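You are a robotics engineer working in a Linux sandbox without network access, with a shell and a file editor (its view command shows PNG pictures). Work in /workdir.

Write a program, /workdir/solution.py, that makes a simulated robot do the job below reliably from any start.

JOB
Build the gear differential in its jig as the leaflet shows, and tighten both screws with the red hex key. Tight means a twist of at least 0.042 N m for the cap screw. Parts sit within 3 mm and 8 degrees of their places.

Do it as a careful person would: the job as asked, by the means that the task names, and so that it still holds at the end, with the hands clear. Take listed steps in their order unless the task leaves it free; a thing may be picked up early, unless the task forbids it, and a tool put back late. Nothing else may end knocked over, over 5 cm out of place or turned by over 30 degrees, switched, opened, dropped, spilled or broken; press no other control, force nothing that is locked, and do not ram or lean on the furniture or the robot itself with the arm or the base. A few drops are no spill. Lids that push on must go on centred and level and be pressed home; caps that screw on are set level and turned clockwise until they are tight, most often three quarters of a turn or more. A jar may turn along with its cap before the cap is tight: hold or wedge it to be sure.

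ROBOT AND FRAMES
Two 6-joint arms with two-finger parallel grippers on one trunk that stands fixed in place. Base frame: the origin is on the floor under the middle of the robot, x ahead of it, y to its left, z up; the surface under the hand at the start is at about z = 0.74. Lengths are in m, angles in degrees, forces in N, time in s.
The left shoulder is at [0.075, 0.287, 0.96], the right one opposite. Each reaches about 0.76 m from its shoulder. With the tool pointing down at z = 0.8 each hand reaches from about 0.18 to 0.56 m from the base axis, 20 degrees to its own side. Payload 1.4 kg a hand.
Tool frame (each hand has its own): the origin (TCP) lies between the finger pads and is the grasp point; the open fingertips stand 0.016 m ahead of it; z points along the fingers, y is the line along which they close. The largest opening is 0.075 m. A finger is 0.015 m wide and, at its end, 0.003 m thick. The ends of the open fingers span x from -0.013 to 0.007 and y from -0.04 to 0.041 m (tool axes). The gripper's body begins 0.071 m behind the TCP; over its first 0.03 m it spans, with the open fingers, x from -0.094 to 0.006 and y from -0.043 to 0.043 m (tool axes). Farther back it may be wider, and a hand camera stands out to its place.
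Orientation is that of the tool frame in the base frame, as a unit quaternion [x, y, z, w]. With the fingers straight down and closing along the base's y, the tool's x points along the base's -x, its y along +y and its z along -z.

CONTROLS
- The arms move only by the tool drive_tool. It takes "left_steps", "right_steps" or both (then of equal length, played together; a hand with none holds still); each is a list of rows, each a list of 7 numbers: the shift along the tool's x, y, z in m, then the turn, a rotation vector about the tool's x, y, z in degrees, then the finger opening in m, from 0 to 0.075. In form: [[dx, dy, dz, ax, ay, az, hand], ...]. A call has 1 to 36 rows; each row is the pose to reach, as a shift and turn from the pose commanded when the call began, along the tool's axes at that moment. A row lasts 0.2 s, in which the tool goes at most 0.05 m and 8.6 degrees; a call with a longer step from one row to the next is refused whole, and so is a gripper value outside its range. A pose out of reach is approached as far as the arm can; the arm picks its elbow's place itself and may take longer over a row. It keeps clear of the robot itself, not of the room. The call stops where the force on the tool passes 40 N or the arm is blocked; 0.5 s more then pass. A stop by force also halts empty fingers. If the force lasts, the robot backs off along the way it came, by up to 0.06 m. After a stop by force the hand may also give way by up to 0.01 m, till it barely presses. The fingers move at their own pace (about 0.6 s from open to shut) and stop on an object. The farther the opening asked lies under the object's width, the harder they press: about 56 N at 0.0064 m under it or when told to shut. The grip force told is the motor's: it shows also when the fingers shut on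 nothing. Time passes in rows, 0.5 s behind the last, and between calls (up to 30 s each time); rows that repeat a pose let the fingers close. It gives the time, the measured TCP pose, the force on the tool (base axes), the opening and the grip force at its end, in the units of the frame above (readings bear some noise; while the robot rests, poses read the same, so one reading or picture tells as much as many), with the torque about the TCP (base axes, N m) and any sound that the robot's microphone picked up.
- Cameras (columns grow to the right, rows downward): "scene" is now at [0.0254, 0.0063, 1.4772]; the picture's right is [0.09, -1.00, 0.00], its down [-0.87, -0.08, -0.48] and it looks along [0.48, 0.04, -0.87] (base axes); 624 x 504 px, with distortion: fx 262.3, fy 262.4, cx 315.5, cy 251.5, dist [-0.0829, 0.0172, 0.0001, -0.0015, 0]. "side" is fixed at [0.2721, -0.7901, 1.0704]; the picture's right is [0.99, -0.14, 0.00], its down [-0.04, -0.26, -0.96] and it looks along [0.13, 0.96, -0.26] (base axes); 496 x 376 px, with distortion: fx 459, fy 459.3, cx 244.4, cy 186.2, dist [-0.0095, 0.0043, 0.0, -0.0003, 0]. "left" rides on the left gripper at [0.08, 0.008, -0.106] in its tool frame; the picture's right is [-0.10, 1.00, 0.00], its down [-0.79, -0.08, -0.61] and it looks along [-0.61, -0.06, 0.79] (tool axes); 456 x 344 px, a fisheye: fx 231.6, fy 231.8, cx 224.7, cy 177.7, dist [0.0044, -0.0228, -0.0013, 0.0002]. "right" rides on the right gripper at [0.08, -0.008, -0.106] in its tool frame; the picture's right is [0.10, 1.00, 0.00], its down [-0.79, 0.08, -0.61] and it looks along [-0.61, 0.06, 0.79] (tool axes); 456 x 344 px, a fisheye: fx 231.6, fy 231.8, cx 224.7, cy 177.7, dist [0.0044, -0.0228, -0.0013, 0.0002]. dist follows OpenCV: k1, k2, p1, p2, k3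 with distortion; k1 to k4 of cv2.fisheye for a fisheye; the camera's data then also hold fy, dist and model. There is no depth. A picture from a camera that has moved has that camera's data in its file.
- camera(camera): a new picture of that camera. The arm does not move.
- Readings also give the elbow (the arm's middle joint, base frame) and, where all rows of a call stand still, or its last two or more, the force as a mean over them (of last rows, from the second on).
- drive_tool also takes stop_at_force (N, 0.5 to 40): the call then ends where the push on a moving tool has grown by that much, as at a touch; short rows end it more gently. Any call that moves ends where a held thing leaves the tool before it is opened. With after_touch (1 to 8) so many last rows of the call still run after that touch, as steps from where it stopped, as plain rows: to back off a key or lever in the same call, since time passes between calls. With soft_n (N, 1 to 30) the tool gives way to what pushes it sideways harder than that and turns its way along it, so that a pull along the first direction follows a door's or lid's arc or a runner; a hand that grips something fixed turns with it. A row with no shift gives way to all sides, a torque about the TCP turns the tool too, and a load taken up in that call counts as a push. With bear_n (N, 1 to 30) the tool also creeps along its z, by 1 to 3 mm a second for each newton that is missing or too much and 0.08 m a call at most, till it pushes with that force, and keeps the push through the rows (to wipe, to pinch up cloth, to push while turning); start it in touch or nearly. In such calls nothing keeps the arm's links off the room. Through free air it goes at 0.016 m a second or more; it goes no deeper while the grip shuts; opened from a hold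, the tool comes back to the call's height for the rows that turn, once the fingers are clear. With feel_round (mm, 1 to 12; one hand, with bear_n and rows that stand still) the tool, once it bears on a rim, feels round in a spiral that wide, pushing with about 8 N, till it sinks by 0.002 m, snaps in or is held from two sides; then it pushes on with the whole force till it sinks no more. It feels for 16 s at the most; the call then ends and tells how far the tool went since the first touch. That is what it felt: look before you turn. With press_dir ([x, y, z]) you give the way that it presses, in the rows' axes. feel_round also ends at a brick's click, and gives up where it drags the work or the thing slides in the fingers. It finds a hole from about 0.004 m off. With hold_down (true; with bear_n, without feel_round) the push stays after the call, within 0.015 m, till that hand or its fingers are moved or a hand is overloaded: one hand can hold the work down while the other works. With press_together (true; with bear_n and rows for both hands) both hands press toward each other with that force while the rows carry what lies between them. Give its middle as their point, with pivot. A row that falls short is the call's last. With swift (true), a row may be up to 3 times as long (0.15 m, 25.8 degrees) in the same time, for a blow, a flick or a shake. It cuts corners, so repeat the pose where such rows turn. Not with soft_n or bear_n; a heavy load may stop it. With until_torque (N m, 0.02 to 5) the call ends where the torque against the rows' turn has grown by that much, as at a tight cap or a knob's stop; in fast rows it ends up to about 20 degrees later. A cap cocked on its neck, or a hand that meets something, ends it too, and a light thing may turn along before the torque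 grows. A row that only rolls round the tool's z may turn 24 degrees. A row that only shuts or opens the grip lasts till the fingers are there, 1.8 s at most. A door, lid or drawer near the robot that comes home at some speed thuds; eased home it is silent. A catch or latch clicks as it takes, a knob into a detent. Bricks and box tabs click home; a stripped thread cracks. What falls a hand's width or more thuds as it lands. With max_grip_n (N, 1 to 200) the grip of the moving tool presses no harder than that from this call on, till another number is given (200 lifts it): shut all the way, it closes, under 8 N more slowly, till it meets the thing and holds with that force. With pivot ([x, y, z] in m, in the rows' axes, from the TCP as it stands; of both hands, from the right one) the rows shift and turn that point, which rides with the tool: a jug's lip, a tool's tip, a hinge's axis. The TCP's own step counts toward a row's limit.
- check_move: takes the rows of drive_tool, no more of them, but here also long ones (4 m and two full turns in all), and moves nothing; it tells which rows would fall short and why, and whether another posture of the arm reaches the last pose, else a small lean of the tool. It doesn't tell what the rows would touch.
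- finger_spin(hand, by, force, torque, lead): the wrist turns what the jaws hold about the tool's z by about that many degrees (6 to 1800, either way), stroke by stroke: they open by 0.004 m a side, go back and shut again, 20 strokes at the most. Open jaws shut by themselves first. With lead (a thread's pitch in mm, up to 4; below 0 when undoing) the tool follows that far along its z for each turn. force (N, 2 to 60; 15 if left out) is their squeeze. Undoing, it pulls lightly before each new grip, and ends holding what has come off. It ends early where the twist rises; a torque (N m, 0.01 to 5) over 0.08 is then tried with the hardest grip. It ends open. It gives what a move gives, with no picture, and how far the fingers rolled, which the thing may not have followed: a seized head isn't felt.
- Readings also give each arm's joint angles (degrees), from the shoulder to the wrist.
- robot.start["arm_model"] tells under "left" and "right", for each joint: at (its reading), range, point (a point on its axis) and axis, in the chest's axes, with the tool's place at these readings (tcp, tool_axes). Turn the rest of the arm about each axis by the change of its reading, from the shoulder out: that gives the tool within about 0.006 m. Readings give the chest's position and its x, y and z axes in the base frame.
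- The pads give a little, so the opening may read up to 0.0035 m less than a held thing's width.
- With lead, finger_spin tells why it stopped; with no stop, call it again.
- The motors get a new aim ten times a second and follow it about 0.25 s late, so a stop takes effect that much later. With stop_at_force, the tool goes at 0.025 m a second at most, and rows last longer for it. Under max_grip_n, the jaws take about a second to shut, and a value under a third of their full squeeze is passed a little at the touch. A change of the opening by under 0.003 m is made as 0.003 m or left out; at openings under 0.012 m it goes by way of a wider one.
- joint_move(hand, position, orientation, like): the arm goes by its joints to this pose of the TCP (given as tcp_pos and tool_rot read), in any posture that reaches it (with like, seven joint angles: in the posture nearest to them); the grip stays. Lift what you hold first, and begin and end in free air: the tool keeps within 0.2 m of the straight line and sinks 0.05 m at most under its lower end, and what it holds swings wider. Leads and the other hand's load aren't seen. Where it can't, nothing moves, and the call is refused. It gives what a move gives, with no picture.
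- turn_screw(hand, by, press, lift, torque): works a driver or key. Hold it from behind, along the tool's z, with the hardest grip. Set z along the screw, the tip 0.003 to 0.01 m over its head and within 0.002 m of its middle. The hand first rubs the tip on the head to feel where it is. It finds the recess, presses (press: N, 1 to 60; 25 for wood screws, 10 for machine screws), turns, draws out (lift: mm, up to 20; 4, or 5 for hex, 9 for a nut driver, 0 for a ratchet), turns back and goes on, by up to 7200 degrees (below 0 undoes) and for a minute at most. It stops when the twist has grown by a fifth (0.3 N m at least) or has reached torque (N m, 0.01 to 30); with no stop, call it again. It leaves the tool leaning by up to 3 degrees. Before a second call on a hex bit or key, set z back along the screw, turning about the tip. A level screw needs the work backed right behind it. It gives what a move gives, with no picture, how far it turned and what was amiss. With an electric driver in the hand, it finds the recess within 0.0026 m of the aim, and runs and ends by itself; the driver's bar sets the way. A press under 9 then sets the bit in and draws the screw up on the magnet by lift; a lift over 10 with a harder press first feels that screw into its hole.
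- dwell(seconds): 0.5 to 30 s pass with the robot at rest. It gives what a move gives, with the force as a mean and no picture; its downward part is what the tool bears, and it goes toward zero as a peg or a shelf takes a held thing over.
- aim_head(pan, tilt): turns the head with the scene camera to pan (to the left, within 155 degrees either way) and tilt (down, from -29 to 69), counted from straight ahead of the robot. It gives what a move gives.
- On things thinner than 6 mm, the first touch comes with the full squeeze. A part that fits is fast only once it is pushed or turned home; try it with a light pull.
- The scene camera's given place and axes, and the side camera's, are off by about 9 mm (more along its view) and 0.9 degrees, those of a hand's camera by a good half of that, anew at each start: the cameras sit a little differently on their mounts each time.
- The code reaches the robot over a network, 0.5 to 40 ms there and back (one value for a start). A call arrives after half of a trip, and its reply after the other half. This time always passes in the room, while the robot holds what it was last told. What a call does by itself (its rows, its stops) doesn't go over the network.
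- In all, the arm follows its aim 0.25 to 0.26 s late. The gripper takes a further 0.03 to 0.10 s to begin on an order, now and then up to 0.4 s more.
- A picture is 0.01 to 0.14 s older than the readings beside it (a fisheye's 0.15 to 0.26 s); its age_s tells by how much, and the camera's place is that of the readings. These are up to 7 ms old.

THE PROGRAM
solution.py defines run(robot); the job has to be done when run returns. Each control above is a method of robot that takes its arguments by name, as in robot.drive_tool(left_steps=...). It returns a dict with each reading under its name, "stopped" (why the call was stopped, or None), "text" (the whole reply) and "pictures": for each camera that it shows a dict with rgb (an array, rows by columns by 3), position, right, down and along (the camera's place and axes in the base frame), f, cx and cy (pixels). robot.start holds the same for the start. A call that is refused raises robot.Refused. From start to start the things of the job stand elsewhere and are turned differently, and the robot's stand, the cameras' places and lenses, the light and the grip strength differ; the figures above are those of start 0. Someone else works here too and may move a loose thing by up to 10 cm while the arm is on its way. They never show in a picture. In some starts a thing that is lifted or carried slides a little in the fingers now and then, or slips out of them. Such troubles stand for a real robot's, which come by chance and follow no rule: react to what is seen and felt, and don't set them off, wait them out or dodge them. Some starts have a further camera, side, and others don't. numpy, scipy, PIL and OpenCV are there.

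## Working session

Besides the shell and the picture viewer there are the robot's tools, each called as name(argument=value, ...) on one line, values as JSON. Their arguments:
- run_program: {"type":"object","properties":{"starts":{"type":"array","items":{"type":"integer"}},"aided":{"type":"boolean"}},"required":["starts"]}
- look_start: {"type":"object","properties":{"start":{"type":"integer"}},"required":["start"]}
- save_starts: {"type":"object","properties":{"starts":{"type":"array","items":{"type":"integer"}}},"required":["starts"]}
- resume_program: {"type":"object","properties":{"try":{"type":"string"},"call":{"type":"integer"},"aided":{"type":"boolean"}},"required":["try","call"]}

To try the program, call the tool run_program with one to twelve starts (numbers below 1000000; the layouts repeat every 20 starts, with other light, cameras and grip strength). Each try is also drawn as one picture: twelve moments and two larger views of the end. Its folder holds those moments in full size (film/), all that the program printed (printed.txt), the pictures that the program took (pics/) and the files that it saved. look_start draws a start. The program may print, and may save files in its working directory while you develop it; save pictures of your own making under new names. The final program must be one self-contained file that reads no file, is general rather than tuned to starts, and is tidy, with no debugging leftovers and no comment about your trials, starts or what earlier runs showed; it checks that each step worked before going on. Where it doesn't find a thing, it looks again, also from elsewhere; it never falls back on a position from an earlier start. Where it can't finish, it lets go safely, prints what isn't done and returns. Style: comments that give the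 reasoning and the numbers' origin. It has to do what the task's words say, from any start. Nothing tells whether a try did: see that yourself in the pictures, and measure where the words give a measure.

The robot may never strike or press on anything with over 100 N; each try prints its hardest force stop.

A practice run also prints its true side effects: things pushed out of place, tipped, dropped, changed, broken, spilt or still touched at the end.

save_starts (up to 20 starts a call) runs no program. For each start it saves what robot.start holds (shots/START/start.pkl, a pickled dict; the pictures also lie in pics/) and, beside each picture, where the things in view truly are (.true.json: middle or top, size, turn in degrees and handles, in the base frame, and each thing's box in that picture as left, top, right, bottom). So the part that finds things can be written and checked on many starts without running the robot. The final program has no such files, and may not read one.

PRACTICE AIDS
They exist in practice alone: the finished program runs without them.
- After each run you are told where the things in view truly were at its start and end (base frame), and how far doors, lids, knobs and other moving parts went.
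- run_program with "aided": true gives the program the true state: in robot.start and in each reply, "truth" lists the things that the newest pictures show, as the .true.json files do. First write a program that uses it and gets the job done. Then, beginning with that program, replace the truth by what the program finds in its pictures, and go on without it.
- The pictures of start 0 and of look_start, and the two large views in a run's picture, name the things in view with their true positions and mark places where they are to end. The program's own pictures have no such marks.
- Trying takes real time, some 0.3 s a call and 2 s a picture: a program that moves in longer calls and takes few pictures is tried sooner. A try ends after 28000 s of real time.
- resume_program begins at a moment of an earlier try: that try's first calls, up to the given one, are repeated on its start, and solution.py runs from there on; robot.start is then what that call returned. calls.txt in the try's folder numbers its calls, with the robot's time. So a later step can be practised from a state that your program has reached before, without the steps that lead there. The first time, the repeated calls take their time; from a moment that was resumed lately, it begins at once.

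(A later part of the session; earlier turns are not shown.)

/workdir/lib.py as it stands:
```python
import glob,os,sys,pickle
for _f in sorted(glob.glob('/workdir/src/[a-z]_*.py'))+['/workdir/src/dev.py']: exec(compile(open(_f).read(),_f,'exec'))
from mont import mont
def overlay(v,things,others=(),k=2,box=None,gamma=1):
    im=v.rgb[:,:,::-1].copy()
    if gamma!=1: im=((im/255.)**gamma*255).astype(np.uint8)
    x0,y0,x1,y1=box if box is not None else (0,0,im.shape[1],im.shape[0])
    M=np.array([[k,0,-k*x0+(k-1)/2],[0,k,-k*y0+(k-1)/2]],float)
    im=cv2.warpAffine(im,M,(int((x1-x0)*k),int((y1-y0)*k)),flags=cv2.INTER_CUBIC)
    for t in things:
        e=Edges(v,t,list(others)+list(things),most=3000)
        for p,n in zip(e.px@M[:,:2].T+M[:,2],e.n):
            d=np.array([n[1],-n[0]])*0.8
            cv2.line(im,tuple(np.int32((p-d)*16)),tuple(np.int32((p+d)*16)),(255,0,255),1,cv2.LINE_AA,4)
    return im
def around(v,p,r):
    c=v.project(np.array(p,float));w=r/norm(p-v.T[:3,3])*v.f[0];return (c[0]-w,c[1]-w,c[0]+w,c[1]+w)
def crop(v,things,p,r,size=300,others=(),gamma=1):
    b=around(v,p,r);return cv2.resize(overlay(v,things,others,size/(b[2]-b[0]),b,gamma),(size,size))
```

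```bash
cd /workdir; python3 show.py 036_start82 1067 1069 1071 1081 1083 1085 1089 1092 1099 1103 1105 1113 -r 22 -t cup -n -s 250 -c 6 -o view/a.png; python3 show.py 036_start99 1543-1575 -r 22 -t cup -n -s 250 -c 6 -o view/b.png; cat src/h_find.py | sed -n 110,329p
```

```text
[1067, 1069, 1071, 1081, 1083, 1085, 1089, 1092, 1099, 1103, 1105, 1113]
[1545, 1547, 1549, 1552, 1554, 1556, 1558, 1564, 1566, 1569, 1571, 1572, 1574, 1575]
        seen = self.tones.copy()
        for flat in flats:
            plain = flat & (self.valid > 0) & (np.abs(self.tones - due) < [0.9, 0.12, 0.25]).all(-1)
            sums = cv2.GaussianBlur(np.dstack([(self.tones - due) * plain[..., None], plain]).astype(np.float32), (0, 0), 14)
            seen[flat] -= (sums[..., :3] / (sums[..., 3:] + 0.01))[flat]
        # The fixtures' walls may show any grey, the jig's also its blue, and the room any grey or brown.
        rough, low, high = sum(flats) == 0, due.copy(), due.copy()
        low[rough], high[rough] = (-9, -0.03, -0.05), (9, 0.05, 0.1)
        low[rough & (which == 0)], high[beyond] = (-9, -0.6, -0.5), (9, 0.3, 0.6)
        off = seen - seen.clip(cv2.erode(low, window), cv2.dilate(high, window))
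        # Wood in a thing's shadow is darker and yellower.
        shade = flats[0] * off[..., 0].clip(-0.9, 0)
        off -= shade[..., None] * np.float32([0.7, -0.04, -0.2])
        self.odd = 1 - np.exp(-((off / [0.22, 0.12, 0.2]) ** 2).sum(-1) ** 2).astype(np.float32)
        self.telling = 1 - 0.8 * cv2.dilate(rough.astype(np.float32), window)

    def hide(self, thing):
        mask = np.zeros(self.valid.shape, np.uint8)
        cv2.fillConvexPoly(mask, cv2.convexHull(self.view.project(apply(thing.T, thing.shape.skin)).astype(np.int32)), 1)
        near = mask > 0
        mask[near] = trace([thing], self.view.T[:3, 3], self.rays[near])[2] >= 0
        self.valid[cv2.dilate(mask, np.ones((7, 7))) > 0] = 0

    def evidence(self, hues):
        """For each pixel from -1, surely not, to 1, surely a thing of these colours."""
        if hues not in self.cache:
            fits = 0
            for low, high in (np.float32(HUES[hue]).T for hue in hues):
                off = (self.tones - self.tones.clip(low, high)) / np.float32([0.2, 0.06, 0.1])
                fits = np.maximum(fits, np.exp(-(off ** 2).sum(-1)))
            self.cache = {hues: self.odd * (1.3 * fits - 0.3) - (1 - self.odd) * (1 - fits + 0.4 * fits * self.telling)}
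        return self.valid * self.cache[hues]

    def at(self, picture, pts):
        px = self.view.project(pts).astype(np.float32)
        return cv2.remap(picture, px.reshape(-1, px.shape[-2], 2), None, cv2.INTER_LINEAR).reshape(px.shape[:-1] + picture.shape[2:])


# How many times a kind looks nearly the same in one turn about its axis (0: from all sides), and in how many
# of those it truly is the same.
FOLDS = {"case": (0, 2), "sun": (0, 0), "cross": (4, 4), "gasket": (0, 4), "ring": (0, 4), "bearing": (0, 0),
         "cup": (0, 2), "screw": (0, 0), "key": (2, 2)}
REVERSIBLE = ("cross", "gasket")


def attitudes(folds, most):
    """Orientations about 15 degrees apart, tilted by up to `most` degrees."""
    found = []
    for tilt in np.arange(0, most + 1, 15) * RAD:
        for way in np.linspace(0, 2 * math.pi, max(1, round(24 * math.sin(tilt))), endpoint=False):
            found += [rz(way) @ ry(tilt) @ rz(spin * RAD - way) for spin in (range(0, 360 // folds, 15) if folds else (0,))]
    return np.array(found)


def across(ray):
    """Two axes square to a ray that points down."""
    side = unit(np.cross(ray, X))
    return np.array([side, np.cross(unit(ray), side)])


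class Finder:
    """Finds loose parts in views whose cameras are known: by colour, then by silhouette, then by edges."""

    def __init__(self, views, marks, others, table, near=(0.45, 0), reach=0.62):
        self.known = marks + others
        self.clues = [Clues(view, marks, others, table) for view in views]
        x, y = (np.arange(c - reach, c + reach, 0.003) for c in near[:2])
        self.floor = np.stack(np.meshgrid(x[(x > 0.1) & (x < 0.78)], y, [TABLE], indexing="ij"), -1)[:, :, 0]
        self.open = within(table, self.floor[..., :2], 0.01)

    def spots(self, kind, count):
        """The places where most views agree on a patch of the kind's telling colour and size."""
        shape, votes = SHAPES[kind], []
        size = min(shape.hi[1], 0.014)
        maps = []
        for clue in self.clues:
            seen, blur = clue.evidence(LOOKS[kind][:1]).clip(0), max(1, 0.6 * size * clue.view.f[0] / 0.25)
            maps.append(cv2.GaussianBlur(seen, (0, 0), blur) - 0.8 * cv2.GaussianBlur(seen, (0, 0), 4 * blur))
        heights = np.r_[0.006, 0.015, shape.skin[:, 2].mean() + np.array([0, 0.008, 0.016])]
        for height in heights:
            total, weight = 0, 0.5
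            for clue, picture in zip(self.clues, maps):
                pts = self.floor + height * Z
                near = np.minimum(1, (0.27 / norm(pts - clue.view.T[:3, 3], axis=-1)) ** 3)
                seen, valid = np.moveaxis(clue.at(np.dstack([picture, clue.valid]), pts), -1, 0)
                total, weight = total + near * seen, weight + near * valid
            votes.append(total / weight * self.open)
        level, votes, found = np.argmax(votes, 0), np.max(votes, 0), []
        while len(found) < count and votes.max() > 0.03:
            i = np.unravel_index(votes.argmax(), votes.shape)
            found.append(self.floor[i] + heights[level[i]] * Z)
            print("   spot", kind, (found[-1] * 1e3).round(0), votes.max().round(2))  #dev
            votes[norm(self.floor - self.floor[i], axis=-1) < shape.radius + 0.003] = 0
        return found

    def witnesses(self, point, radius):
        """Up to five clues that show the point well, from sides as different as may be."""
        ball = point + radius * np.r_[np.eye(3), -np.eye(3), [[0, 0, 0]]]
        pool = [(clue.at(clue.valid, ball).mean() * 0.25 / norm(clue.view.T[:3, 3] - point), clue) for clue in self.clues]
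        chosen = []
        while pool and len(chosen) < 5:
            def worth(entry):
                ways = [unit(clue.view.T[:3, 3] - point) for clue in [entry[1]] + chosen]
                return entry[0] * min([1] + [0.3 + 2 * norm(way - ways[0]) for way in ways[1:]])
            best = max(pool, key=worth)
            if worth(best) < 0.2:
                break
            pool.remove(best)
            chosen.append(best[1])
        return chosen

    def poses(self, kind, point, clues):
        """Poses near `point`, the best first, by how well their silhouettes and dark patches match the clues."""
        shape, turns = SHAPES[kind], attitudes(FOLDS[kind][0], 180 if kind == "sun" else 105)
        anchor = shape.skin.mean(0)
        cell = min(0.0032, norm(shape.skin - anchor, axis=1).max() / 11.4)
        grains = np.stack(np.meshgrid(*[np.arange(lo, hi + cell / 2, 0.6 * cell) for lo, hi in zip(shape.lo, shape.hi)]), -1).reshape(-1, 3)
        grains = grains[(np.abs(shape.distance(grains) + 0.5 * cell) < 0.6 * cell) & (norm(grains - anchor, axis=1) < 12.4 * cell)]
        light, grains = tones(shape.colour)[np.abs([p.distance(grains) for p in shape.pieces]).argmin(0), 0], grains - anchor
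        reach = math.ceil((0.006 + 0.4 * shape.radius) / cell)
        # Whatever its attitude, a part rests on the table, a board or a stand: 0 to 20 mm up.
        shifts = np.stack(np.meshgrid(*[np.arange(-reach, reach + 1) * cell] * 2, np.arange(0, 0.0201, max(0.002, cell))), -1).reshape(-1, 3)
        rests = np.c_[np.tile(point[:2], (len(turns), 1)), TABLE - (turns[:, 2] @ (shape.skin - anchor).T).min(1)]
        total, area = np.zeros((len(turns), len(shifts)), np.float32), 0
        for clue in clues:
            eye = clue.view.T[:3, 3]
            ray, axes, span = unit(point - eye), across(point - eye), 3 * reach + 12
            pts = point + cell * (np.stack(np.indices((2 * span + 1,) * 2), -1) - span) @ axes
            seen, bright = clue.at(clue.evidence(LOOKS[kind]), pts), clue.at(clue.tones[..., 0].copy(), pts)
            bright = seen.clip(0) * (bright - (bright * seen.clip(0)).sum() / (seen.clip(0).sum() + 1e-6)).clip(-1, 1)
            windows = np.lib.stride_tricks.sliding_window_view(np.dstack([seen, bright]), (25, 25), (0, 1)).reshape(-1, 1250)
            masks = np.zeros((len(turns), 2, 625), np.float32)
            for mask, R in zip(masks, turns):
                order = np.argsort(-grains @ (ray @ R))
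                cells = np.rint(grains[order] @ (axes @ R / cell).T + 12).astype(int) @ [25, 1]
                mask[0, cells], mask[1, cells] = 1, light[order]
                mask[1] -= mask[0] * mask[1].sum() / mask[0].sum()
            weight, seen_as = norm(point - eye) ** -2, np.r_[axes * norm(point - eye) / cell, [ray]]
            offsets = seen_as @ shifts.T
            for row, rest, match in zip(total, rests, masks.reshape(-1, 1250) @ windows.T):
                places = offsets + (seen_as @ (rest - eye))[:, None]
                u, v = (places[:2] / places[2] + 3 * reach + 0.5).astype(int).clip(0, 6 * reach)
                row += weight * match[u * (6 * reach + 1) + v]
            area += weight * masks[:, 0].sum(1).mean()
        best = total.max(1) / area
        best += 0.25 - max(0.1, best.max())
        while best.max() > 0:
            # Most parts stand upright, so that is tried first.
            i = (best + (turns[:, 2, 2] > 0.999) * (best > 0)).argmax()
            yield frame(rests[i] + shifts[total[i].argmax()], turns[i]) @ frame(-anchor)
            ways = turns[:, :, 2] @ turns[i][:, 2]
            best[(np.abs(ways) if kind in REVERSIBLE else ways) > (0.98 if turns[i, 2, 2] > 0.999 else 0.93)] = 0

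    def refine(self, thing, views):
        """Fits a part's edges. Returns the share of them that shows, and the covariance of its pose."""
        rough, true = FOLDS[thing.name]
        fit_thing(thing, views, self.known, spread(2, 6), (3, 3, 2))
        if true and not rough:
            spins = [thing.at(thing.T @ frame(R=rz(a * RAD))) for a in range(0, 360 // true, 9)]
            scores = np.array([agreement([Edges(view, t, self.known, 200) for view in views]) for t in spins])
            peaks = np.argsort(-scores * (scores >= np.maximum(np.roll(scores, 1), np.roll(scores, -1))))[:3]
            thing.T = max((spins[i] for i in peaks), key=lambda t: fit_thing(t, views, self.known, spread(2, 5), (3, 2))[0]).T
        score, cov = fit_thing(thing, views, self.known, spread(2, 5), (2, 2))
        # A part that stands level is known better than pictures can tell.
        slant = np.cross(thing.T[:3, 2], Z) * np.sign(thing.T[2, 2])
        if norm(slant) < 8 * RAD:
            level = thing.at(nudge(thing.T @ frame(thing.shape.mid), np.r_[0, 0, 0, slant]) @ frame(-thing.shape.mid))
            fit = fit_thing(level, views, self.known, spread(2, [0.3, 0.3, 3]), (2, 2))
            if fit[0] > score - 0.02 - 0.06 * (1 - norm(slant) / (8 * RAD)):
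                thing.T, (score, cov) = level.T, fit
        if thing.name in REVERSIBLE and thing.T[2, 2] < 0:
            thing.T = thing.T @ frame(2 * thing.shape.mid, rx(math.pi))
        return score, cov

    def cover(self, thing, clues):
        """The evidence within a part's silhouette, less the like evidence just outside it, as a share of its
        area, and how many views' worth of that area is not hidden."""
        grid, total, area, shown = 1.3 * thing.shape.radius * (np.stack(np.indices((61, 61)), -1) / 30 - 1), 0, 1e-9, 0
        for clue in clues:
            eye = clue.view.T[:3, 3]
            pts = thing.centre() + grid @ across(thing.centre() - eye)
            inside = (trace([thing], eye, unit(pts - eye).reshape(-1, 3))[2] >= 0).reshape(61, 61)
            rim = (cv2.dilate(inside.astype(np.uint8), np.ones((9, 9))) > 0) & ~inside
            seen, weight = clue.at(clue.evidence(LOOKS[thing.name]), pts), norm(thing.centre() - eye) ** -2
            total += weight * (seen[inside].sum() - seen[rim].clip(0).sum())
            valid = clue.at(clue.valid, pts)[inside].sum()
            area, shown = area + weight * (valid + 0.1 * inside.sum()), shown + valid / (inside.sum() + 1)
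        return total / area, shown

    def find(self, kind, count=1):
        """Up to `count` parts of a kind, each with its merit (0.7 to 1.2 for true ones) and its pose's covariance."""
        found = []
        for point in self.spots(kind, 3 * count + 1):
            sure = [thing for merit, thing, _ in found if merit > 0.8]
            if len(sure) >= count or any(norm(thing.centre() - point) < thing.shape.radius for thing in sure):
                continue
            clues, fits = self.witnesses(point, SHAPES[kind].hi[1]), []
            for T in itertools.islice(self.poses(kind, point, clues), 8) if len(clues) > 1 else ():
                if len(fits) >= 4 and max(fit[0] for fit in fits) > 0.75:
                    break
                thing = Thing(kind, SHAPES[kind], T)
                score, cov = self.refine(thing, [clue.view for clue in clues])
                # It has to rest on something, without sinking into anything.
                rest = min([lowest(thing) - TABLE] + [apart(thing, other) for other in self.known])
                cover, shown = self.cover(thing, clues)
                misfit = 0.04 * max(0, rest / MM - 2) + 0.08 * max(0, -rest / MM - 1.5)
                fits.append(((score + 0.4 * cover) * min(1, 0.5 + 0.2 * shown) - misfit, thing, cov))
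                print("     pose %.2f %.2f -> %.2f" % (cover, score, fits[-1][0]), len(clues), round(shown, 1), (thing.centre() * 1e3).round(1), "tilt %.0f -> %.0f" % (math.acos(T[2, 2]) / RAD, math.acos(thing.T[2, 2]) / RAD), "rest %.1f" % (rest * 1e3))  #dev
            if fits:
                found.append(max(fits, key=lambda fit: fit[0]))
        chosen = []
        for merit, thing, cov in sorted(found, key=lambda fit: -fit[0]):
            distinct = all(norm(thing.centre() - c[1].centre()) > 1.2 * thing.shape.hi[1] and apart(thing, c[1]) > -0.003 for c in chosen)
            if merit > (0.6 if kind == "screw" else 0.45) and len(chosen) < count and distinct:
                chosen.append((merit, thing, cov))
        for _, thing, _ in chosen:
            self.known = self.known + [Thing(f"{kind} {len(self.known)}", thing.shape, thing.T)]
            for clue in self.clues:
                clue.hide(thing)
        return chosen
```

View /workdir/view/a.png

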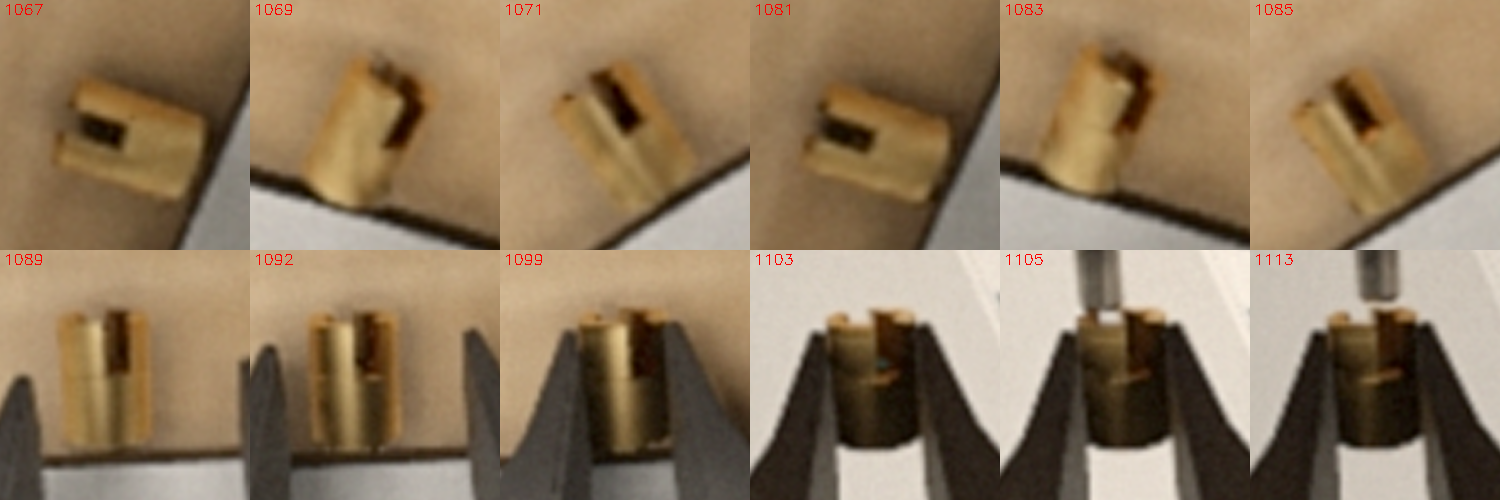

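View /workdir/view/b.png

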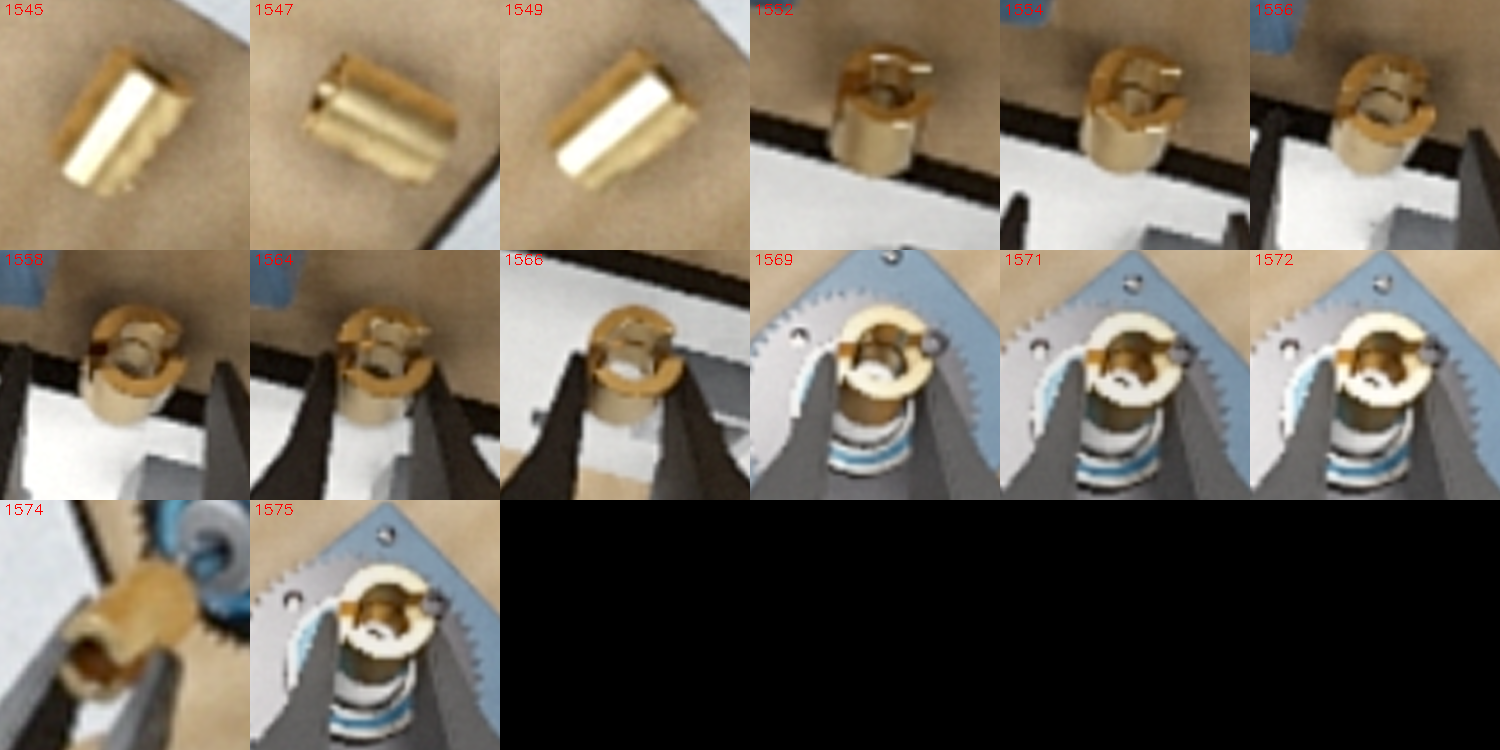

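```bash
cd /workdir; cat src/d_view.py; sed -n 1,22p src/b_shape.py; grep -n "^def \|^class \|    def " src/b_shape.py src/a_base.py | tr '\n' ' '; sed -n '/^HUES/,/^class Clues/p' src/h_find.py
```

```text
# ---------------------------------------------------------------------------- pictures and fitting

class View:
    """A picture with its lens and the best known place of its camera (columns right, down, along)."""

    def __init__(self, pic):
        self.rgb = pic["rgb"]
        self.f, self.c = np.array([pic["f"], pic.get("fy", pic["f"])]), np.array([pic["cx"], pic["cy"]])
        self.k = np.array(pic.get("dist", np.zeros(5)), float)
        self.fisheye = pic.get("model") == "fisheye"
        U, _, Vt = np.linalg.svd(np.array([pic["right"], pic["down"], pic["along"]], float).T)
        self.told = frame(pic["position"], U @ Vt)
        self.T = self.told.copy()
        self.free = np.ones(self.rgb.shape[:2], np.uint8)
        self.own = []
        self.gain = np.ones(3, np.float32)
        self.cache = {}

    def bend(self, a):
        """Picture radius (in focal lengths) of a ray at the angle `a` from the optical axis."""
        k = self.k
        if self.fisheye:
            s = a * a
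            return a * (1 + s * (k[0] + s * (k[1] + s * (k[2] + s * k[3]))))
        r = np.tan(np.minimum(a, 1.15))
        return r * (1 + r * r * (k[0] + r * r * k[1]))

    def project(self, pts):
        p = (pts - self.T[:3, 3]) @ self.T[:3, :3]
        r = np.hypot(p[..., 0], p[..., 1]) + 1e-12
        return p[..., :2] * (self.bend(np.minimum(np.arctan2(r, p[..., 2]), 1.5)) / r)[..., None] * self.f + self.c

    def rays(self, px):
        m = (np.asarray(px, float) - self.c) / self.f
        r = np.hypot(m[..., 0], m[..., 1]) + 1e-12
        table = np.linspace(0, 1.5 if self.fisheye else 1.15, 300)
        a = np.interp(r, self.bend(table), table)
        return np.concatenate([m * (np.sin(a) / r)[..., None], np.cos(a)[..., None]], -1) @ self.T[:3, :3].T

    def on_plane(self, px, z):
        d = self.rays(px)
        return self.T[:3, 3] + d * ((z - self.T[2, 3]) / np.minimum(d[..., 2], -0.02))[..., None]

    def usable(self, px):
        h, w = self.free.shape
        x, y = np.rint(px[..., 0]).astype(int), np.rint(px[..., 1]).astype(int)
        return (x > 2) & (x < w - 3) & (y > 2) & (y < h - 3) & (self.free[y.clip(0, h - 1), x.clip(0, w - 1)] > 0)

    def balance(self):
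        """Scales the channels so that the table looks like WOOD, whatever the light and exposure."""
        h, w = self.free.shape
        px = np.stack(np.meshgrid(np.arange(10, w - 10, 5), np.arange(5, h - 10, 5)), -1).reshape(-1, 2)
        c = self.rgb[px[:, 1], px[:, 0]].astype(float) + 1
        warm = np.log(c[:, 0] / c[:, 2])
        wood = (warm > 0.2) & (warm < 0.9) & (c[:, 0] > 60) & (c[:, 1] > 0.7 * c[:, 0]) & self.usable(px)
        if wood.sum() > 50:
            self.gain = (WOOD / np.median(c[wood], 0)).astype(np.float32)
        self.cache = {}

    def smooth(self, blur):
        if blur not in self.cache:
            self.cache[blur] = cv2.GaussianBlur(self.rgb * self.gain, (0, 0), blur)
        return self.cache[blur]

    def sample(self, px, blur=0.6):
        grid = px.reshape(-1, px.shape[-2], 2).astype(np.float32)
        return cv2.remap(self.smooth(blur), grid, None, cv2.INTER_CUBIC if blur < 1 else cv2.INTER_LINEAR,
                         borderMode=cv2.BORDER_REPLICATE).reshape(px.shape[:-1] + (3,))


class Edges:
    """The edges of one thing that a view should show, with the colour step expected across each."""

    def __init__(self, view, thing, others=(), most=400):
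        self.view, self.thing = view, thing
        eye = view.T[:3, 3]
        pts, tan, owner = thing.shape.outline(apply(inv(thing.T), eye))
        pts, tan = apply(thing.T, pts), tan @ thing.T[:3, :3].T
        px = view.project(pts)
        way = view.project(pts + 1e-5 * tan) - px
        # An edge seen nearly end-on tells nothing.
        ok = np.flatnonzero(view.usable(px) & (norm(way, axis=1) * norm(pts - eye, axis=1) > 0.3e-5 * view.f[0]))
        if len(ok) > 2 * most:
            ok = ok[np.linspace(0, len(ok) - 1, 2 * most).astype(int)]
        pts, px, owner, n = pts[ok], px[ok], owner[ok], unit(way[ok] * 1e3)[:, ::-1] * [1, -1]
        scene = [thing] + [t for t in list(others) + view.own if t.name != thing.name]
        probes = view.rays(px[:, None] + np.array([-1.8, -0.15, 0.15, 1.8])[:, None] * n[:, None])
        depth, colour, which = (a.reshape((len(px), 4) + a.shape[1:]) for a in trace(scene, eye, probes.reshape(-1, 3)))
        step = colour[:, 2] - colour[:, 1]
        size = norm(step, axis=1)
        off = depth[:, 1:3] - norm(pts - eye, axis=1)[:, None]
        ok = (np.abs(off.min(1)) < 3.5 * MM) & (size > thing.shape.contrast) & (which[:, 1:3] == 0).any(1)
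        # Two edges closer than the lens's blur push each other's peaks apart, so they count less.
        crowd = (norm(colour[:, 0] - colour[:, 1], axis=1) + norm(colour[:, 3] - colour[:, 2], axis=1)) / (size + 1)
        self.pts, self.px, self.n, self.owner = pts[ok], px[ok], n[ok], owner[ok]
        self.step, self.size, self.clean = unit(step[ok]), size[ok], 1 / (1 + 3 * crowd[ok] ** 2)
        self.rim = (which[ok, 1] != which[ok, 2])
        self.flow = np.stack([view.project(self.pts + 1e-5 * a) - self.px for a in np.eye(3)], -1) / 1e-5

    def motion(self, about):
        """Pixels moved (N x 2 x 6) for a shift of the thing and a turn about the point `about`."""
        return np.concatenate([self.flow, np.cross((self.pts - about)[:, None], self.flow)], -1)

    def response(self, px, blur):
        """From about -1 to 1: how well the picture shows each edge at the pixels `px` (... x N x 2)."""
        d = self.n * max(1.2, blur)
        change = self.view.sample(px + d, blur) - self.view.sample(px - d, blur)
        fit = (change * self.step).sum(-1)
        return np.tanh(fit / (0.3 * self.size + 8)) * np.abs(fit) / (norm(change, axis=-1) + 3)

    def measure(self, reach):
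        """How far across each edge the picture shows it (pixels), and how much to trust that."""
        s = np.arange(-reach - 1, reach + 1.01, 0.5)
        line = self.view.sample(self.px[:, None] + s[:, None] * self.n[:, None])
        change = line[:, 2:] - line[:, :-2]
        fit = (change * self.step[:, None]).sum(-1)
        a, b, c = fit[:, :-2], fit[:, 1:-1], fit[:, 2:]
        good = np.tanh(b / (0.15 * self.size[:, None] + 4)) * (b / (norm(change[:, 1:-1], axis=-1) + 1)) ** 2
        good = good * ((b >= a) & (b > c) & (b > 3))
        i = (good * np.exp(-0.5 * (s[2:-2] / reach) ** 2)).argmax(1)
        j = np.arange(len(i))
        a, b, c = a[j, i], b[j, i], c[j, i]
        return s[2:-2][i] + 0.25 * ((a - c) / np.minimum(a - 2 * b + c, -1e-6)).clip(-1, 1), good[j, i] * self.clean


EDGE_NOISE = 0.6  # pixels; wider than one edge point's scatter, as neighbouring points share their errors


def solve(J, r, w, info, pull, width):
    """Robust least squares for J d = r with a prior (information `info`, centred on `pull`)."""
    d = np.zeros(J.shape[1])
    for scale in (width, width, width * 0.6, width * 0.4, width * 0.25, 0, 0):
        k = w / (1 + ((r - J @ d) / max(scale, 0.5)) ** 2) ** 2 / EDGE_NOISE ** 2
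        H = J.T @ (J * k[:, None]) + info
        d = np.linalg.solve(H, J.T @ (k * r) + info @ pull)
    return d, H


def search(sets, motions, cov, rounds=5, count=400):
    """The offset, within about two deviations `cov` of none, at which the edges match best."""
    rng = np.random.default_rng(0)
    root = np.linalg.cholesky(cov)
    picks = [np.linspace(0, len(e.px) - 1, min(len(e.px), 90)).astype(int) for e in sets]
    thin = []
    for e, k in zip(sets, picks):
        t = object.__new__(Edges)
        t.view, t.px, t.n, t.step, t.size = e.view, e.px[k], e.n[k], e.step[k], e.size[k]
        thin.append(t)
    flows = [m[k] @ root for m, k in zip(motions, picks)]
    reach = math.sqrt(np.mean(np.concatenate([(f ** 2).sum((1, 2)) for f in flows])))
    best, width = np.zeros((1, len(cov))), 1.1
    for _ in range(rounds):
        z = np.r_[best, best[rng.integers(len(best), size=count)] + width * rng.standard_normal((count, len(cov)))]
        blur = min((1, 2, 3, 5, 8), key=lambda b: abs(b - 0.35 * width * reach))
        score = sum(t.response(t.px + np.moveaxis(f @ z.T, -1, 0), blur).sum(1) for t, f in zip(thin, flows))
        score = score / sum(len(k) for k in picks) - 0.004 * (z ** 2).sum(1)
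        best, width = z[np.argsort(-score)[:12]], width * 0.5
    return root @ best[0]


def spread(mm, degrees):
    return np.diag(np.r_[np.broadcast_to(mm, 3) * MM, np.broadcast_to(degrees, 3) * RAD] ** 2)


def agreement(sets):
    """The share of the expected edges that the picture shows within about a pixel."""
    total = hits = 0
    for e in (e for e in sets if len(e.px)):
        r, w = e.measure(2)
        total += e.clean.sum()
        hits += (np.minimum(w * 1.6, e.clean) * np.exp(-(r / 1.1) ** 4)).sum()
    return hits / (total + 2)


def locate_camera(view, marks, others, cov):
    """Moves the view's camera, from a guess with the covariance `cov`, to where the `marks` fit."""
    guess, info = view.T.copy(), np.linalg.inv(cov)
    wide = cov[3:, 3:].trace() + cov[:3, :3].trace() / 0.04 > 0.014 ** 2
    H, sets = info, []
    for reach in (None, 5, 3, 2) if wide else (4, 2):
        sets = [e for e in (Edges(view, t, others) for t in marks) if len(e.px) > 5]
        if not sets:
            return 0.0, cov
        motions = [-e.motion(view.T[:3, 3]) for e in sets]
        if reach is None:
            d = search(sets, motions, cov, 6, 600)
        else:
            J = np.concatenate([np.einsum("ni,nij->nj", e.n, m) for e, m in zip(sets, motions)])
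            r, w = (np.concatenate(a) for a in zip(*(e.measure(reach) for e in sets)))
            d, H = solve(J, r, w, info, gap(guess, view.T), reach)
        view.T = nudge(view.T, d)
    for e in sets:
        e.px = view.project(e.pts)
    return agreement(sets), np.linalg.inv(H)


def fit_thing(thing, views, others, cov, reaches=(None, 3, 2, 2), extra=None):
    """Moves `thing`, from a guess whose centre and turn have the covariance `cov`, to where the views show it.

    Returns the share of its edges that the views show there and the covariance that is left.
    """
    pivot = frame(thing.shape.mid)
    guess, info = thing.T @ pivot, np.linalg.inv(cov)
    H, sets = info, []
    for reach in reaches:
        sets = [e for e in (Edges(v, thing, others) for v in views) if len(e.px) > 3]
        if not sets:
            return 0.0, cov
        now = thing.T @ pivot
        motions = [e.motion(now[:3, 3]) for e in sets]
        if reach is None:
            d = search(sets, motions, cov, 4, 200)
        else:
            J = np.concatenate([np.einsum("ni,nij->nj", e.n, m) for e, m in zip(sets, motions)])
            r, w = (np.concatenate(a) for a in zip(*(e.measure(reach) for e in sets)))
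            d, H = solve(J, r, w, info, gap(guess, now), reach)
        thing.T = nudge(now, d) @ inv(pivot)
    for e, m in zip(sets, motions):
        e.px = e.px + m @ d
    return agreement(sets), np.linalg.inv(H)


# ---------------------------------------------------------------------------- solid models

MM = 0.001
# Typical picture colours of an upward face, when the table's wood is scaled to WOOD.
WOOD = (215, 183, 133)
PAINT = dict(wood=WOOD, white=(208, 208, 208), black=(28, 28, 28), dark=(58, 58, 62), finger=(55, 55, 55),
             grey=(160, 160, 164), shade=(85, 85, 90), steel=(170, 170, 172), blue=(98, 134, 168),
             navy=(35, 55, 80), orange=(235, 125, 30), rust=(185, 75, 8), hole=(70, 30, 8), brass=(190, 150, 65),
             gold=(185, 135, 35), green=(95, 175, 120), cyan=(110, 175, 205), red=(235, 65, 50))


class Cone:
    """A cylinder or frustum (mm) from z0 to z1 along the z of the frame `at`; `cut` removes material."""

    def __init__(self, paint, z0, z1, r0, r1=None, at=None, cut=False, edges=True):
        self.paint, self.cut, self.edges = paint, cut, edges
        self.z, self.r = np.array([z0, z1]) * MM, np.array([r0, r0 if r1 is None else r1]) * MM
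        self.T = np.eye(4) if at is None else at
        self.slope = (self.r[1] - self.r[0]) / (self.z[1] - self.z[0])

src/b_shape.py:14:class Cone: src/b_shape.py:17:    def __init__(self, paint, z0, z1, r0, r1=None, at=None, cut=False, edges=True): src/b_shape.py:23:    def distance(self, pts): src/b_shape.py:28:    def creases(self, step): src/b_shape.py:35:    def limbs(self, eye, step): src/b_shape.py:44:    def span(self, eye, rays): src/b_shape.py:58:    def normal(self, pts): src/b_shape.py:65:class Block: src/b_shape.py:71:    def __init__(self, paint, corners, at=None, cut=False, edges=True): src/b_shape.py:79:    def distance(self, pts): src/b_shape.py:82:    def creases(self, step): src/b_shape.py:85:    def limbs(self, eye, step): src/b_shape.py:88:    def span(self, eye, rays): src/b_shape.py:93:    def normal(self, pts): src/b_shape.py:97:def along(a, b, step): src/b_shape.py:102:def box(paint, z0, z1, wx, wy, **more): src/b_shape.py:107:def spot(x, y, z=0, turn=0): src/b_shape.py:112:class Shape: src/b_shape.py:118:    def __init__(self, pieces, step, contrast=25): src/b_shape.py:136:    def distance(self, pts): src/b_shape.py:143:    def outline(self, eye): src/b_shape.py:148:    def cast(self, eye, rays): src/b_shape.py:162:    def normals(self, pts, piece): src/b_shape.py:169:class Thing: src/b_shape.py:172:    def __init__(self, name, shape, T=None): src/b_shape.py:175:    def at(self, T): src/b_shape.py:178:    def distance(self, pts): src/b_shape.py:183:    def centre(self): src/b_shape.py:190:def trace(things, eye, rays): src/a_base.py:14:def unit(v): src/a_base.py:19:def rot(v): src/a_base.py:24:def rotvec(R): src/a_base.py:28:def frame(p=(0, 0, 0), R=None): src/a_base.py:36:def inv(T): src/a_base.py:40:def apply(T, pts): src/a_base.py:44:def rx(a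): src/a_base.py:49:def ry(a): src/a_base.py:54:def rz(a): src/a_base.py:59:def wrap(a, period=2 * math.pi): src/a_base.py:63:def nudge(T, d): src/a_base.py:68:def gap(A, B): src/a_base.py:73:class Chain: src/a_base.py:80:    def __init__(self, start, hand): src/a_base.py:95:    def joints(self, reading): src/a_base.py:100:    def reading(self, q): src/a_base.py:104:    def links(self, q): src/a_base.py:116:    def fk(self, q): src/a_base.py:119:    def jacobian(self, q): src/a_base.py:123:    def ik(self, T): HUES = dict(orange=((-9, 9), (0.36, 9), (0.55, 9)), glare=((-0.2, 9), (0.1, 0.4), (0.3, 9)), red=((-9, 9), (0.7, 9), (-9, 0.5)),
            gold=((-1.2, 9), (0.1, 0.4), (0.5, 9)), brass=((-1.6, 9), (0.05, 0.45), (0.22, 9)),
            green=((-9, 9), (-9, -0.25), (0.05, 9)), cyan=((-9, 9), (-9, -0.18), (-9, 0.05)),
            grey=((-1.3, 9), (-0.08, 0.08), (-0.12, 0.15)), dark=((-9, -0.7), (-0.15, 0.2), (-0.2, 0.28)))
# Each kind's colours, the telling one first; the kinds that are easiest to tell come first.
LOOKS = {"key": ("red", "grey"), "case": ("orange", "glare"), "gasket": ("green",), "bearing": ("cyan", "grey"),
         "ring": ("dark", "grey"), "cross": ("gold", "brass", "dark", "grey"), "sun": ("grey", "dark"),
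         "cup": ("brass",), "screw": ("dark", "grey")}


class Clues:
```

```bash
cd /workdir; wc -l src/*.py; cat build.sh; cat go.py; cat src/l_key.py
```

```text
   141 src/a_base.py
   208 src/b_shape.py
    71 src/c_models.py
   222 src/d_view.py
   100 src/dev.py
   218 src/e_world.py
   229 src/f_motion.py
   235 src/g_cell.py
   329 src/h_find.py
   133 src/i_stock.py
   333 src/j_handle.py
   197 src/k_fit.py
   181 src/l_key.py
    77 src/m_job.py
  2674 total
#!/bin/bash
# build.sh exp.py : dev build ; build.sh : final build
cd /workdir
if [ -n "$1" ]; then cat src/[a-z]_*.py src/dev.py "$@" > solution.py
else cat src/[a-z]_*.py | grep -v '#dev' > solution.py; fi
python3 -m py_compile solution.py
ATTEMPTS=4
_att=Builder.attempt
def _attempt(self,step,*a):
    try: return _att(self,step,*a)
    except Trouble as t:
        if isinstance(t,Spoilt) or not (a and a[0] in SCREWS+('bearing',)): raise
        print('SKIPPED',a,t);self.recover()
        if a[0] not in self.things: self.world.put(Thing(a[0],SHAPES[KIND[a[0]]],self.seat(a[0])),spread(1,1))
Builder.attempt=_attempt
_run=run
def run(robot):
    import traceback
    try: _run(Rec(robot))
    except Exception: print(traceback.format_exc());raise


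# ---------------------------------------------------------------------------- tightening

SCREW_RUN = 4.5 * MM  # from the start of its thread to tight
THREAD = 0.7 * MM / (2 * math.pi)  # advance per radian
SOCKET = 2.7 * MM  # how deep the key sinks into a head
YIELD = 1.8 * MM  # how much lower than it is a key reads while the soft arm presses it on
SIXTH = 60 * RAD  # the key fits again after this turn
PLAY = 4 * RAD  # added to a stroke for the key's play in the socket
# The wrist gives by a degree for each 0.175 N m, and that lag is read more surely than the torque. This much of
# it, twice running, is four times the twist that is asked for and a third of what the thread bears.
TIGHT = 1.1 * RAD


class Thread:
    """What has been felt of one screw, counted from where its head should be before it is run down."""

    def __init__(self):
        self.head = -YIELD * Z  # where the key reads when it bears on the middle of the head
        self.lags = []  # (heading, lag) of the turning key; a loose screw leaves only the arm's own friction
        self.strained = 0  # how often in a row the lag has been that of a tight screw
        self.depth, self.doubted = 0, False  # how far down the key was at the end of the last stroke

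    def usual(self, angle):
        near = [lag for at, lag in self.lags if abs(wrap(at - angle)) < 16 * RAD]
        return min(np.median(near), 0.8 * RAD) if len(near) > 2 else 0.3 * RAD


class Tightener(Fitter):
    """Works the screws with the key: strokes, with the key lifted out and turned back between them."""

    def __init__(self, robot):
        super().__init__(robot)
        self.threads = {name: Thread() for name in SCREWS}

    def head(self, name):
        """The top of a screw that stands on the start of its thread."""
        return apply(self.seat(name), SHAPES["screw"].hi * Z)

    def sweep(self, hand, grip, name, careful=False):
        """The headings (start, end) of the longest stroke of whole sixths that a hand can make on a screw, or None."""
        key, top, fine = self.things["key"], self.head(name), []
        skip = name, "ring", "case", "gasket", "left", "right"
        for angle in np.arange(0, 360, 5) * RAD:
            low, high = (hand.joints_for(frame(top + up * Z, rz(angle)) @ grip, 4 * RAD) for up in (-0.008, 0.008))
            fine.append(low is not None and high is not None and abs(low[4]) < 60 * RAD
                        and (not careful or self.room(hand, low, None, (key, inv(grip)), skip, 0.007) > 0.005))
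        count, first = max((len(list(itertools.takewhile(bool, (fine * 2)[i:i + 72]))), i) for i in range(72))
        middle, half = (first + (count - 1) / 2) * 5 * RAD, ((count - 1) // 12 * SIXTH + PLAY) / 2
        return (middle + half, middle - half) if count > 12 else None

    def key_hand(self):
        return self.world.grips["key"][0] if "key" in self.world.grips else None

    def fetch_key(self):
        """Takes the key with the lean that gives the longest strokes on both screws. Returns the hand."""
        key, rated = self.study("key"), {}
        if "key" not in self.fits:
            board = self.things["flange board"]
            self.fits["key"] = Fit(board.name, spot(*KEY_TUBE, 7.9) @ frame(R=rz(heading(key.T) - heading(board.T))), 1, [35.5], 10)
        if key.T[2, 2] < 0.7:
            self.put_in("key")
            key = self.study("key")
        home = lifted(self.seat("key"), self.fits["key"].drop)

        def uses(hand, grip):
            way = hand, *grip[2, :3].round(3)
            if way not in rated:
                strokes = [self.sweep(hand, grip, name) for name in SCREWS]
                rated[way] = sum(3 / (start - end) for start, end in strokes) if all(strokes) else math.inf
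            cost = rated[way] + self.strain(hand, home @ grip, lifted(home @ grip, 0.045))
            return [(cost, home)] * int(cost < math.inf)

        plan = self.plan(key, uses)
        if plan is None:
            raise Trouble("no grip on the key reaches the screws")
        self.take(key, plan)
        return plan.hand

    def return_key(self):
        hand = self.key_hand()
        if hand:
            self.insert(hand, "key", 0)
            self.inspect(hand, "key")
        else:
            self.put_in("key")

    def keyed(self, hand, tip, angle):
        """The tool's pose with the key upright, at that heading and with its tip at that point."""
        return frame(tip, rz(angle)) @ inv(self.load(hand)[1])

    def lag(self, hand, angle):
        """How far the key is short of a heading.

        A tip that is held to one side also turns the wrist, but not about the line from the tip to the wrist.
        """
        key = self.things["key"]
        line = apply(hand.tool(), -hand.chain.tip) - key.T[:3, 3]
        return rotvec(key.T[:3, :3] @ rz(-angle)) @ line / line[2]

    def stroke(self, hand, name, aim, angle, end):
        """Sets the key down at `aim` and turns it from one heading to another, or until the screw is tight.

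        Bearing on the head, the key drops into the socket once their flats agree. Returns whether it did.
        """
        key, thread, origin = self.things["key"], self.threads[name], self.head(name)
        hand.touch_down(key.T[:3, 3], key.T[2, 3] - aim[2], 3)
        # The key is on the head or in its socket, and the head is at most a stroke's advance lower than before.
        top = max(key.T[2, 3] - origin[2], thread.head[2] - THREAD * (angle - end) - 0.1 * MM, -YIELD - SCREW_RUN - 0.7 * MM)
        thread.head[2], start, step, inside, lags = top, angle, 0, False, []
        while True:
            off = key.T[:3, 3] - origin - thread.head
            if off[2] < -SOCKET - 2.3 * MM or norm((key.T[:3, 3] - aim)[:2]) > 5 * MM:
                print("    beside", (off * 1e3).round(1))  #dev
                inside = False
                break
            if off[2] < -0.66 * SOCKET and not inside:
                inside = True
                # The arm's errors change as it turns, so only an early drop tells where to aim next time.
                thread.head[:2] += 0.6 * off[:2] * (start - angle < 65 * RAD)
            if step:
                lags.append((angle, self.lag(hand, angle)))
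                excess = lags[-1][1] - thread.usual(angle)
                thread.strained = thread.strained + 1 if excess > TIGHT else 0 if inside else thread.strained
                step = 12 * RAD if excess > TIGHT / 2 else 31 * RAD
            print("    %4.0f" % (angle / RAD), (off * 1e3).round(1), "lag %.2f ex %.2f" % (lags[-1][1] / RAD, excess / RAD) if lags else "top %.1f" % (top * 1e3), "in" * int(inside), hand.force, hand.torque)  #dev
            if thread.strained > 1 or angle < end + PLAY + RAD:
                break
            step = step or 31 * RAD
            step = angle - end if angle - step < end + PLAY + RAD else step
            tip = np.r_[aim[:2], key.T[2, 3]]
            hand.press_round(self.keyed(hand, tip, angle), tip, 0, -step, 4 if inside else 3)
            angle -= step
        thread.lags += lags
        thread.depth = origin[2] - key.T[2, 3]
        # The twist is taken off before the key is drawn, or it would lift the case with it.
        hand.press_round(hand.tool(), key.T[:3, 3], 0, 2 * RAD + 3 * np.clip(self.lag(hand, angle), 0, 2.5 * RAD), 0)
        for _ in range(3):
            if key.T[2, 3] < origin[2] + top + 0.0035:
                hand.slide(lifted(hand.tool(), origin[2] + top + 0.006 - key.T[2, 3]), 0.004, False)
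        self.unsettle()
        return inside

    def tighten(self, name):
        """Runs a screw down until it is tight. Strokes of whole sixths find the socket as the last one left it."""
        hand = self.key_hand() or self.fetch_key()
        key, thread, ends = self.things["key"], self.threads[name], self.sweep(hand, inv(self.load(hand)[1]), name, True)
        if ends is None:
            raise Trouble(f"there is no room to turn the {name}")
        print("sweep", name, hand.name, np.round(np.array(ends) / RAD))  #dev
        middle, misses, thread.strained = np.mean(ends), 0, 0
        low, high = (self.keyed(hand, self.head(name) + up * Z, middle) for up in (0.008, 0.035))
        self.park(self.other(hand))
        self.travel(hand, low if hand.joints_for(high) is None else high)
        self.watch(hand)
        hand.slide(low, 0.01)
        self.observe(hand, self.head(name) + 0.03 * Z)
        for count in range(int(2.5 * SCREW_RUN / THREAD / (ends[0] - ends[1])) + 2 * len(OFFERS)):
            def aim():
                return self.head(name) + thread.head + OFFERS[misses % len(OFFERS)]

            angles = np.linspace(middle + wrap(heading(key.T) - middle), ends[0], 30)
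            hand.glide(hand.follow(self.keyed(hand, aim() + 0.006 * Z, angle) for angle in angles), 0.04)
            if misses % 5 == 4:
                hand.unsure, thread.head[:2] = True, 0
            self.line_up(hand, lambda: self.keyed(hand, aim(), ends[0]), np.zeros(3),
                         np.r_[0.25 * MM, 0.25 * MM, 0.7 * MM, RAD, RAD, 2.5 * RAD], 3.3 * MM, 1 if count and not misses else 2)
            print(" stroke %d miss %d" % (count, misses), "head", (thread.head * 1e3).round(1), "hover", ((key.T[:3, 3] - aim()) * 1e3).round(1))  #dev
            misses = 0 if self.stroke(hand, name, aim(), *ends) else misses + 1
            dev_screw(self, name)  #dev
            if thread.strained > 1 or misses > len(OFFERS):
                break
        hand.withdraw(lifted(hand.tool(), 0.03))
        if thread.strained < 2:
            raise Trouble(f"the {name} does not get tight")
        # A tight screw has gone down its run, give or take 3 mm in the readings. If not, it is tried once more.
        if thread.depth < YIELD + SCREW_RUN + SOCKET - 0.003 and not thread.doubted:
            thread.doubted = True
            raise Trouble(f"the {name} binds while it stands high")
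        self.things[name].T = lifted(self.things[name].T, -SCREW_RUN)
```

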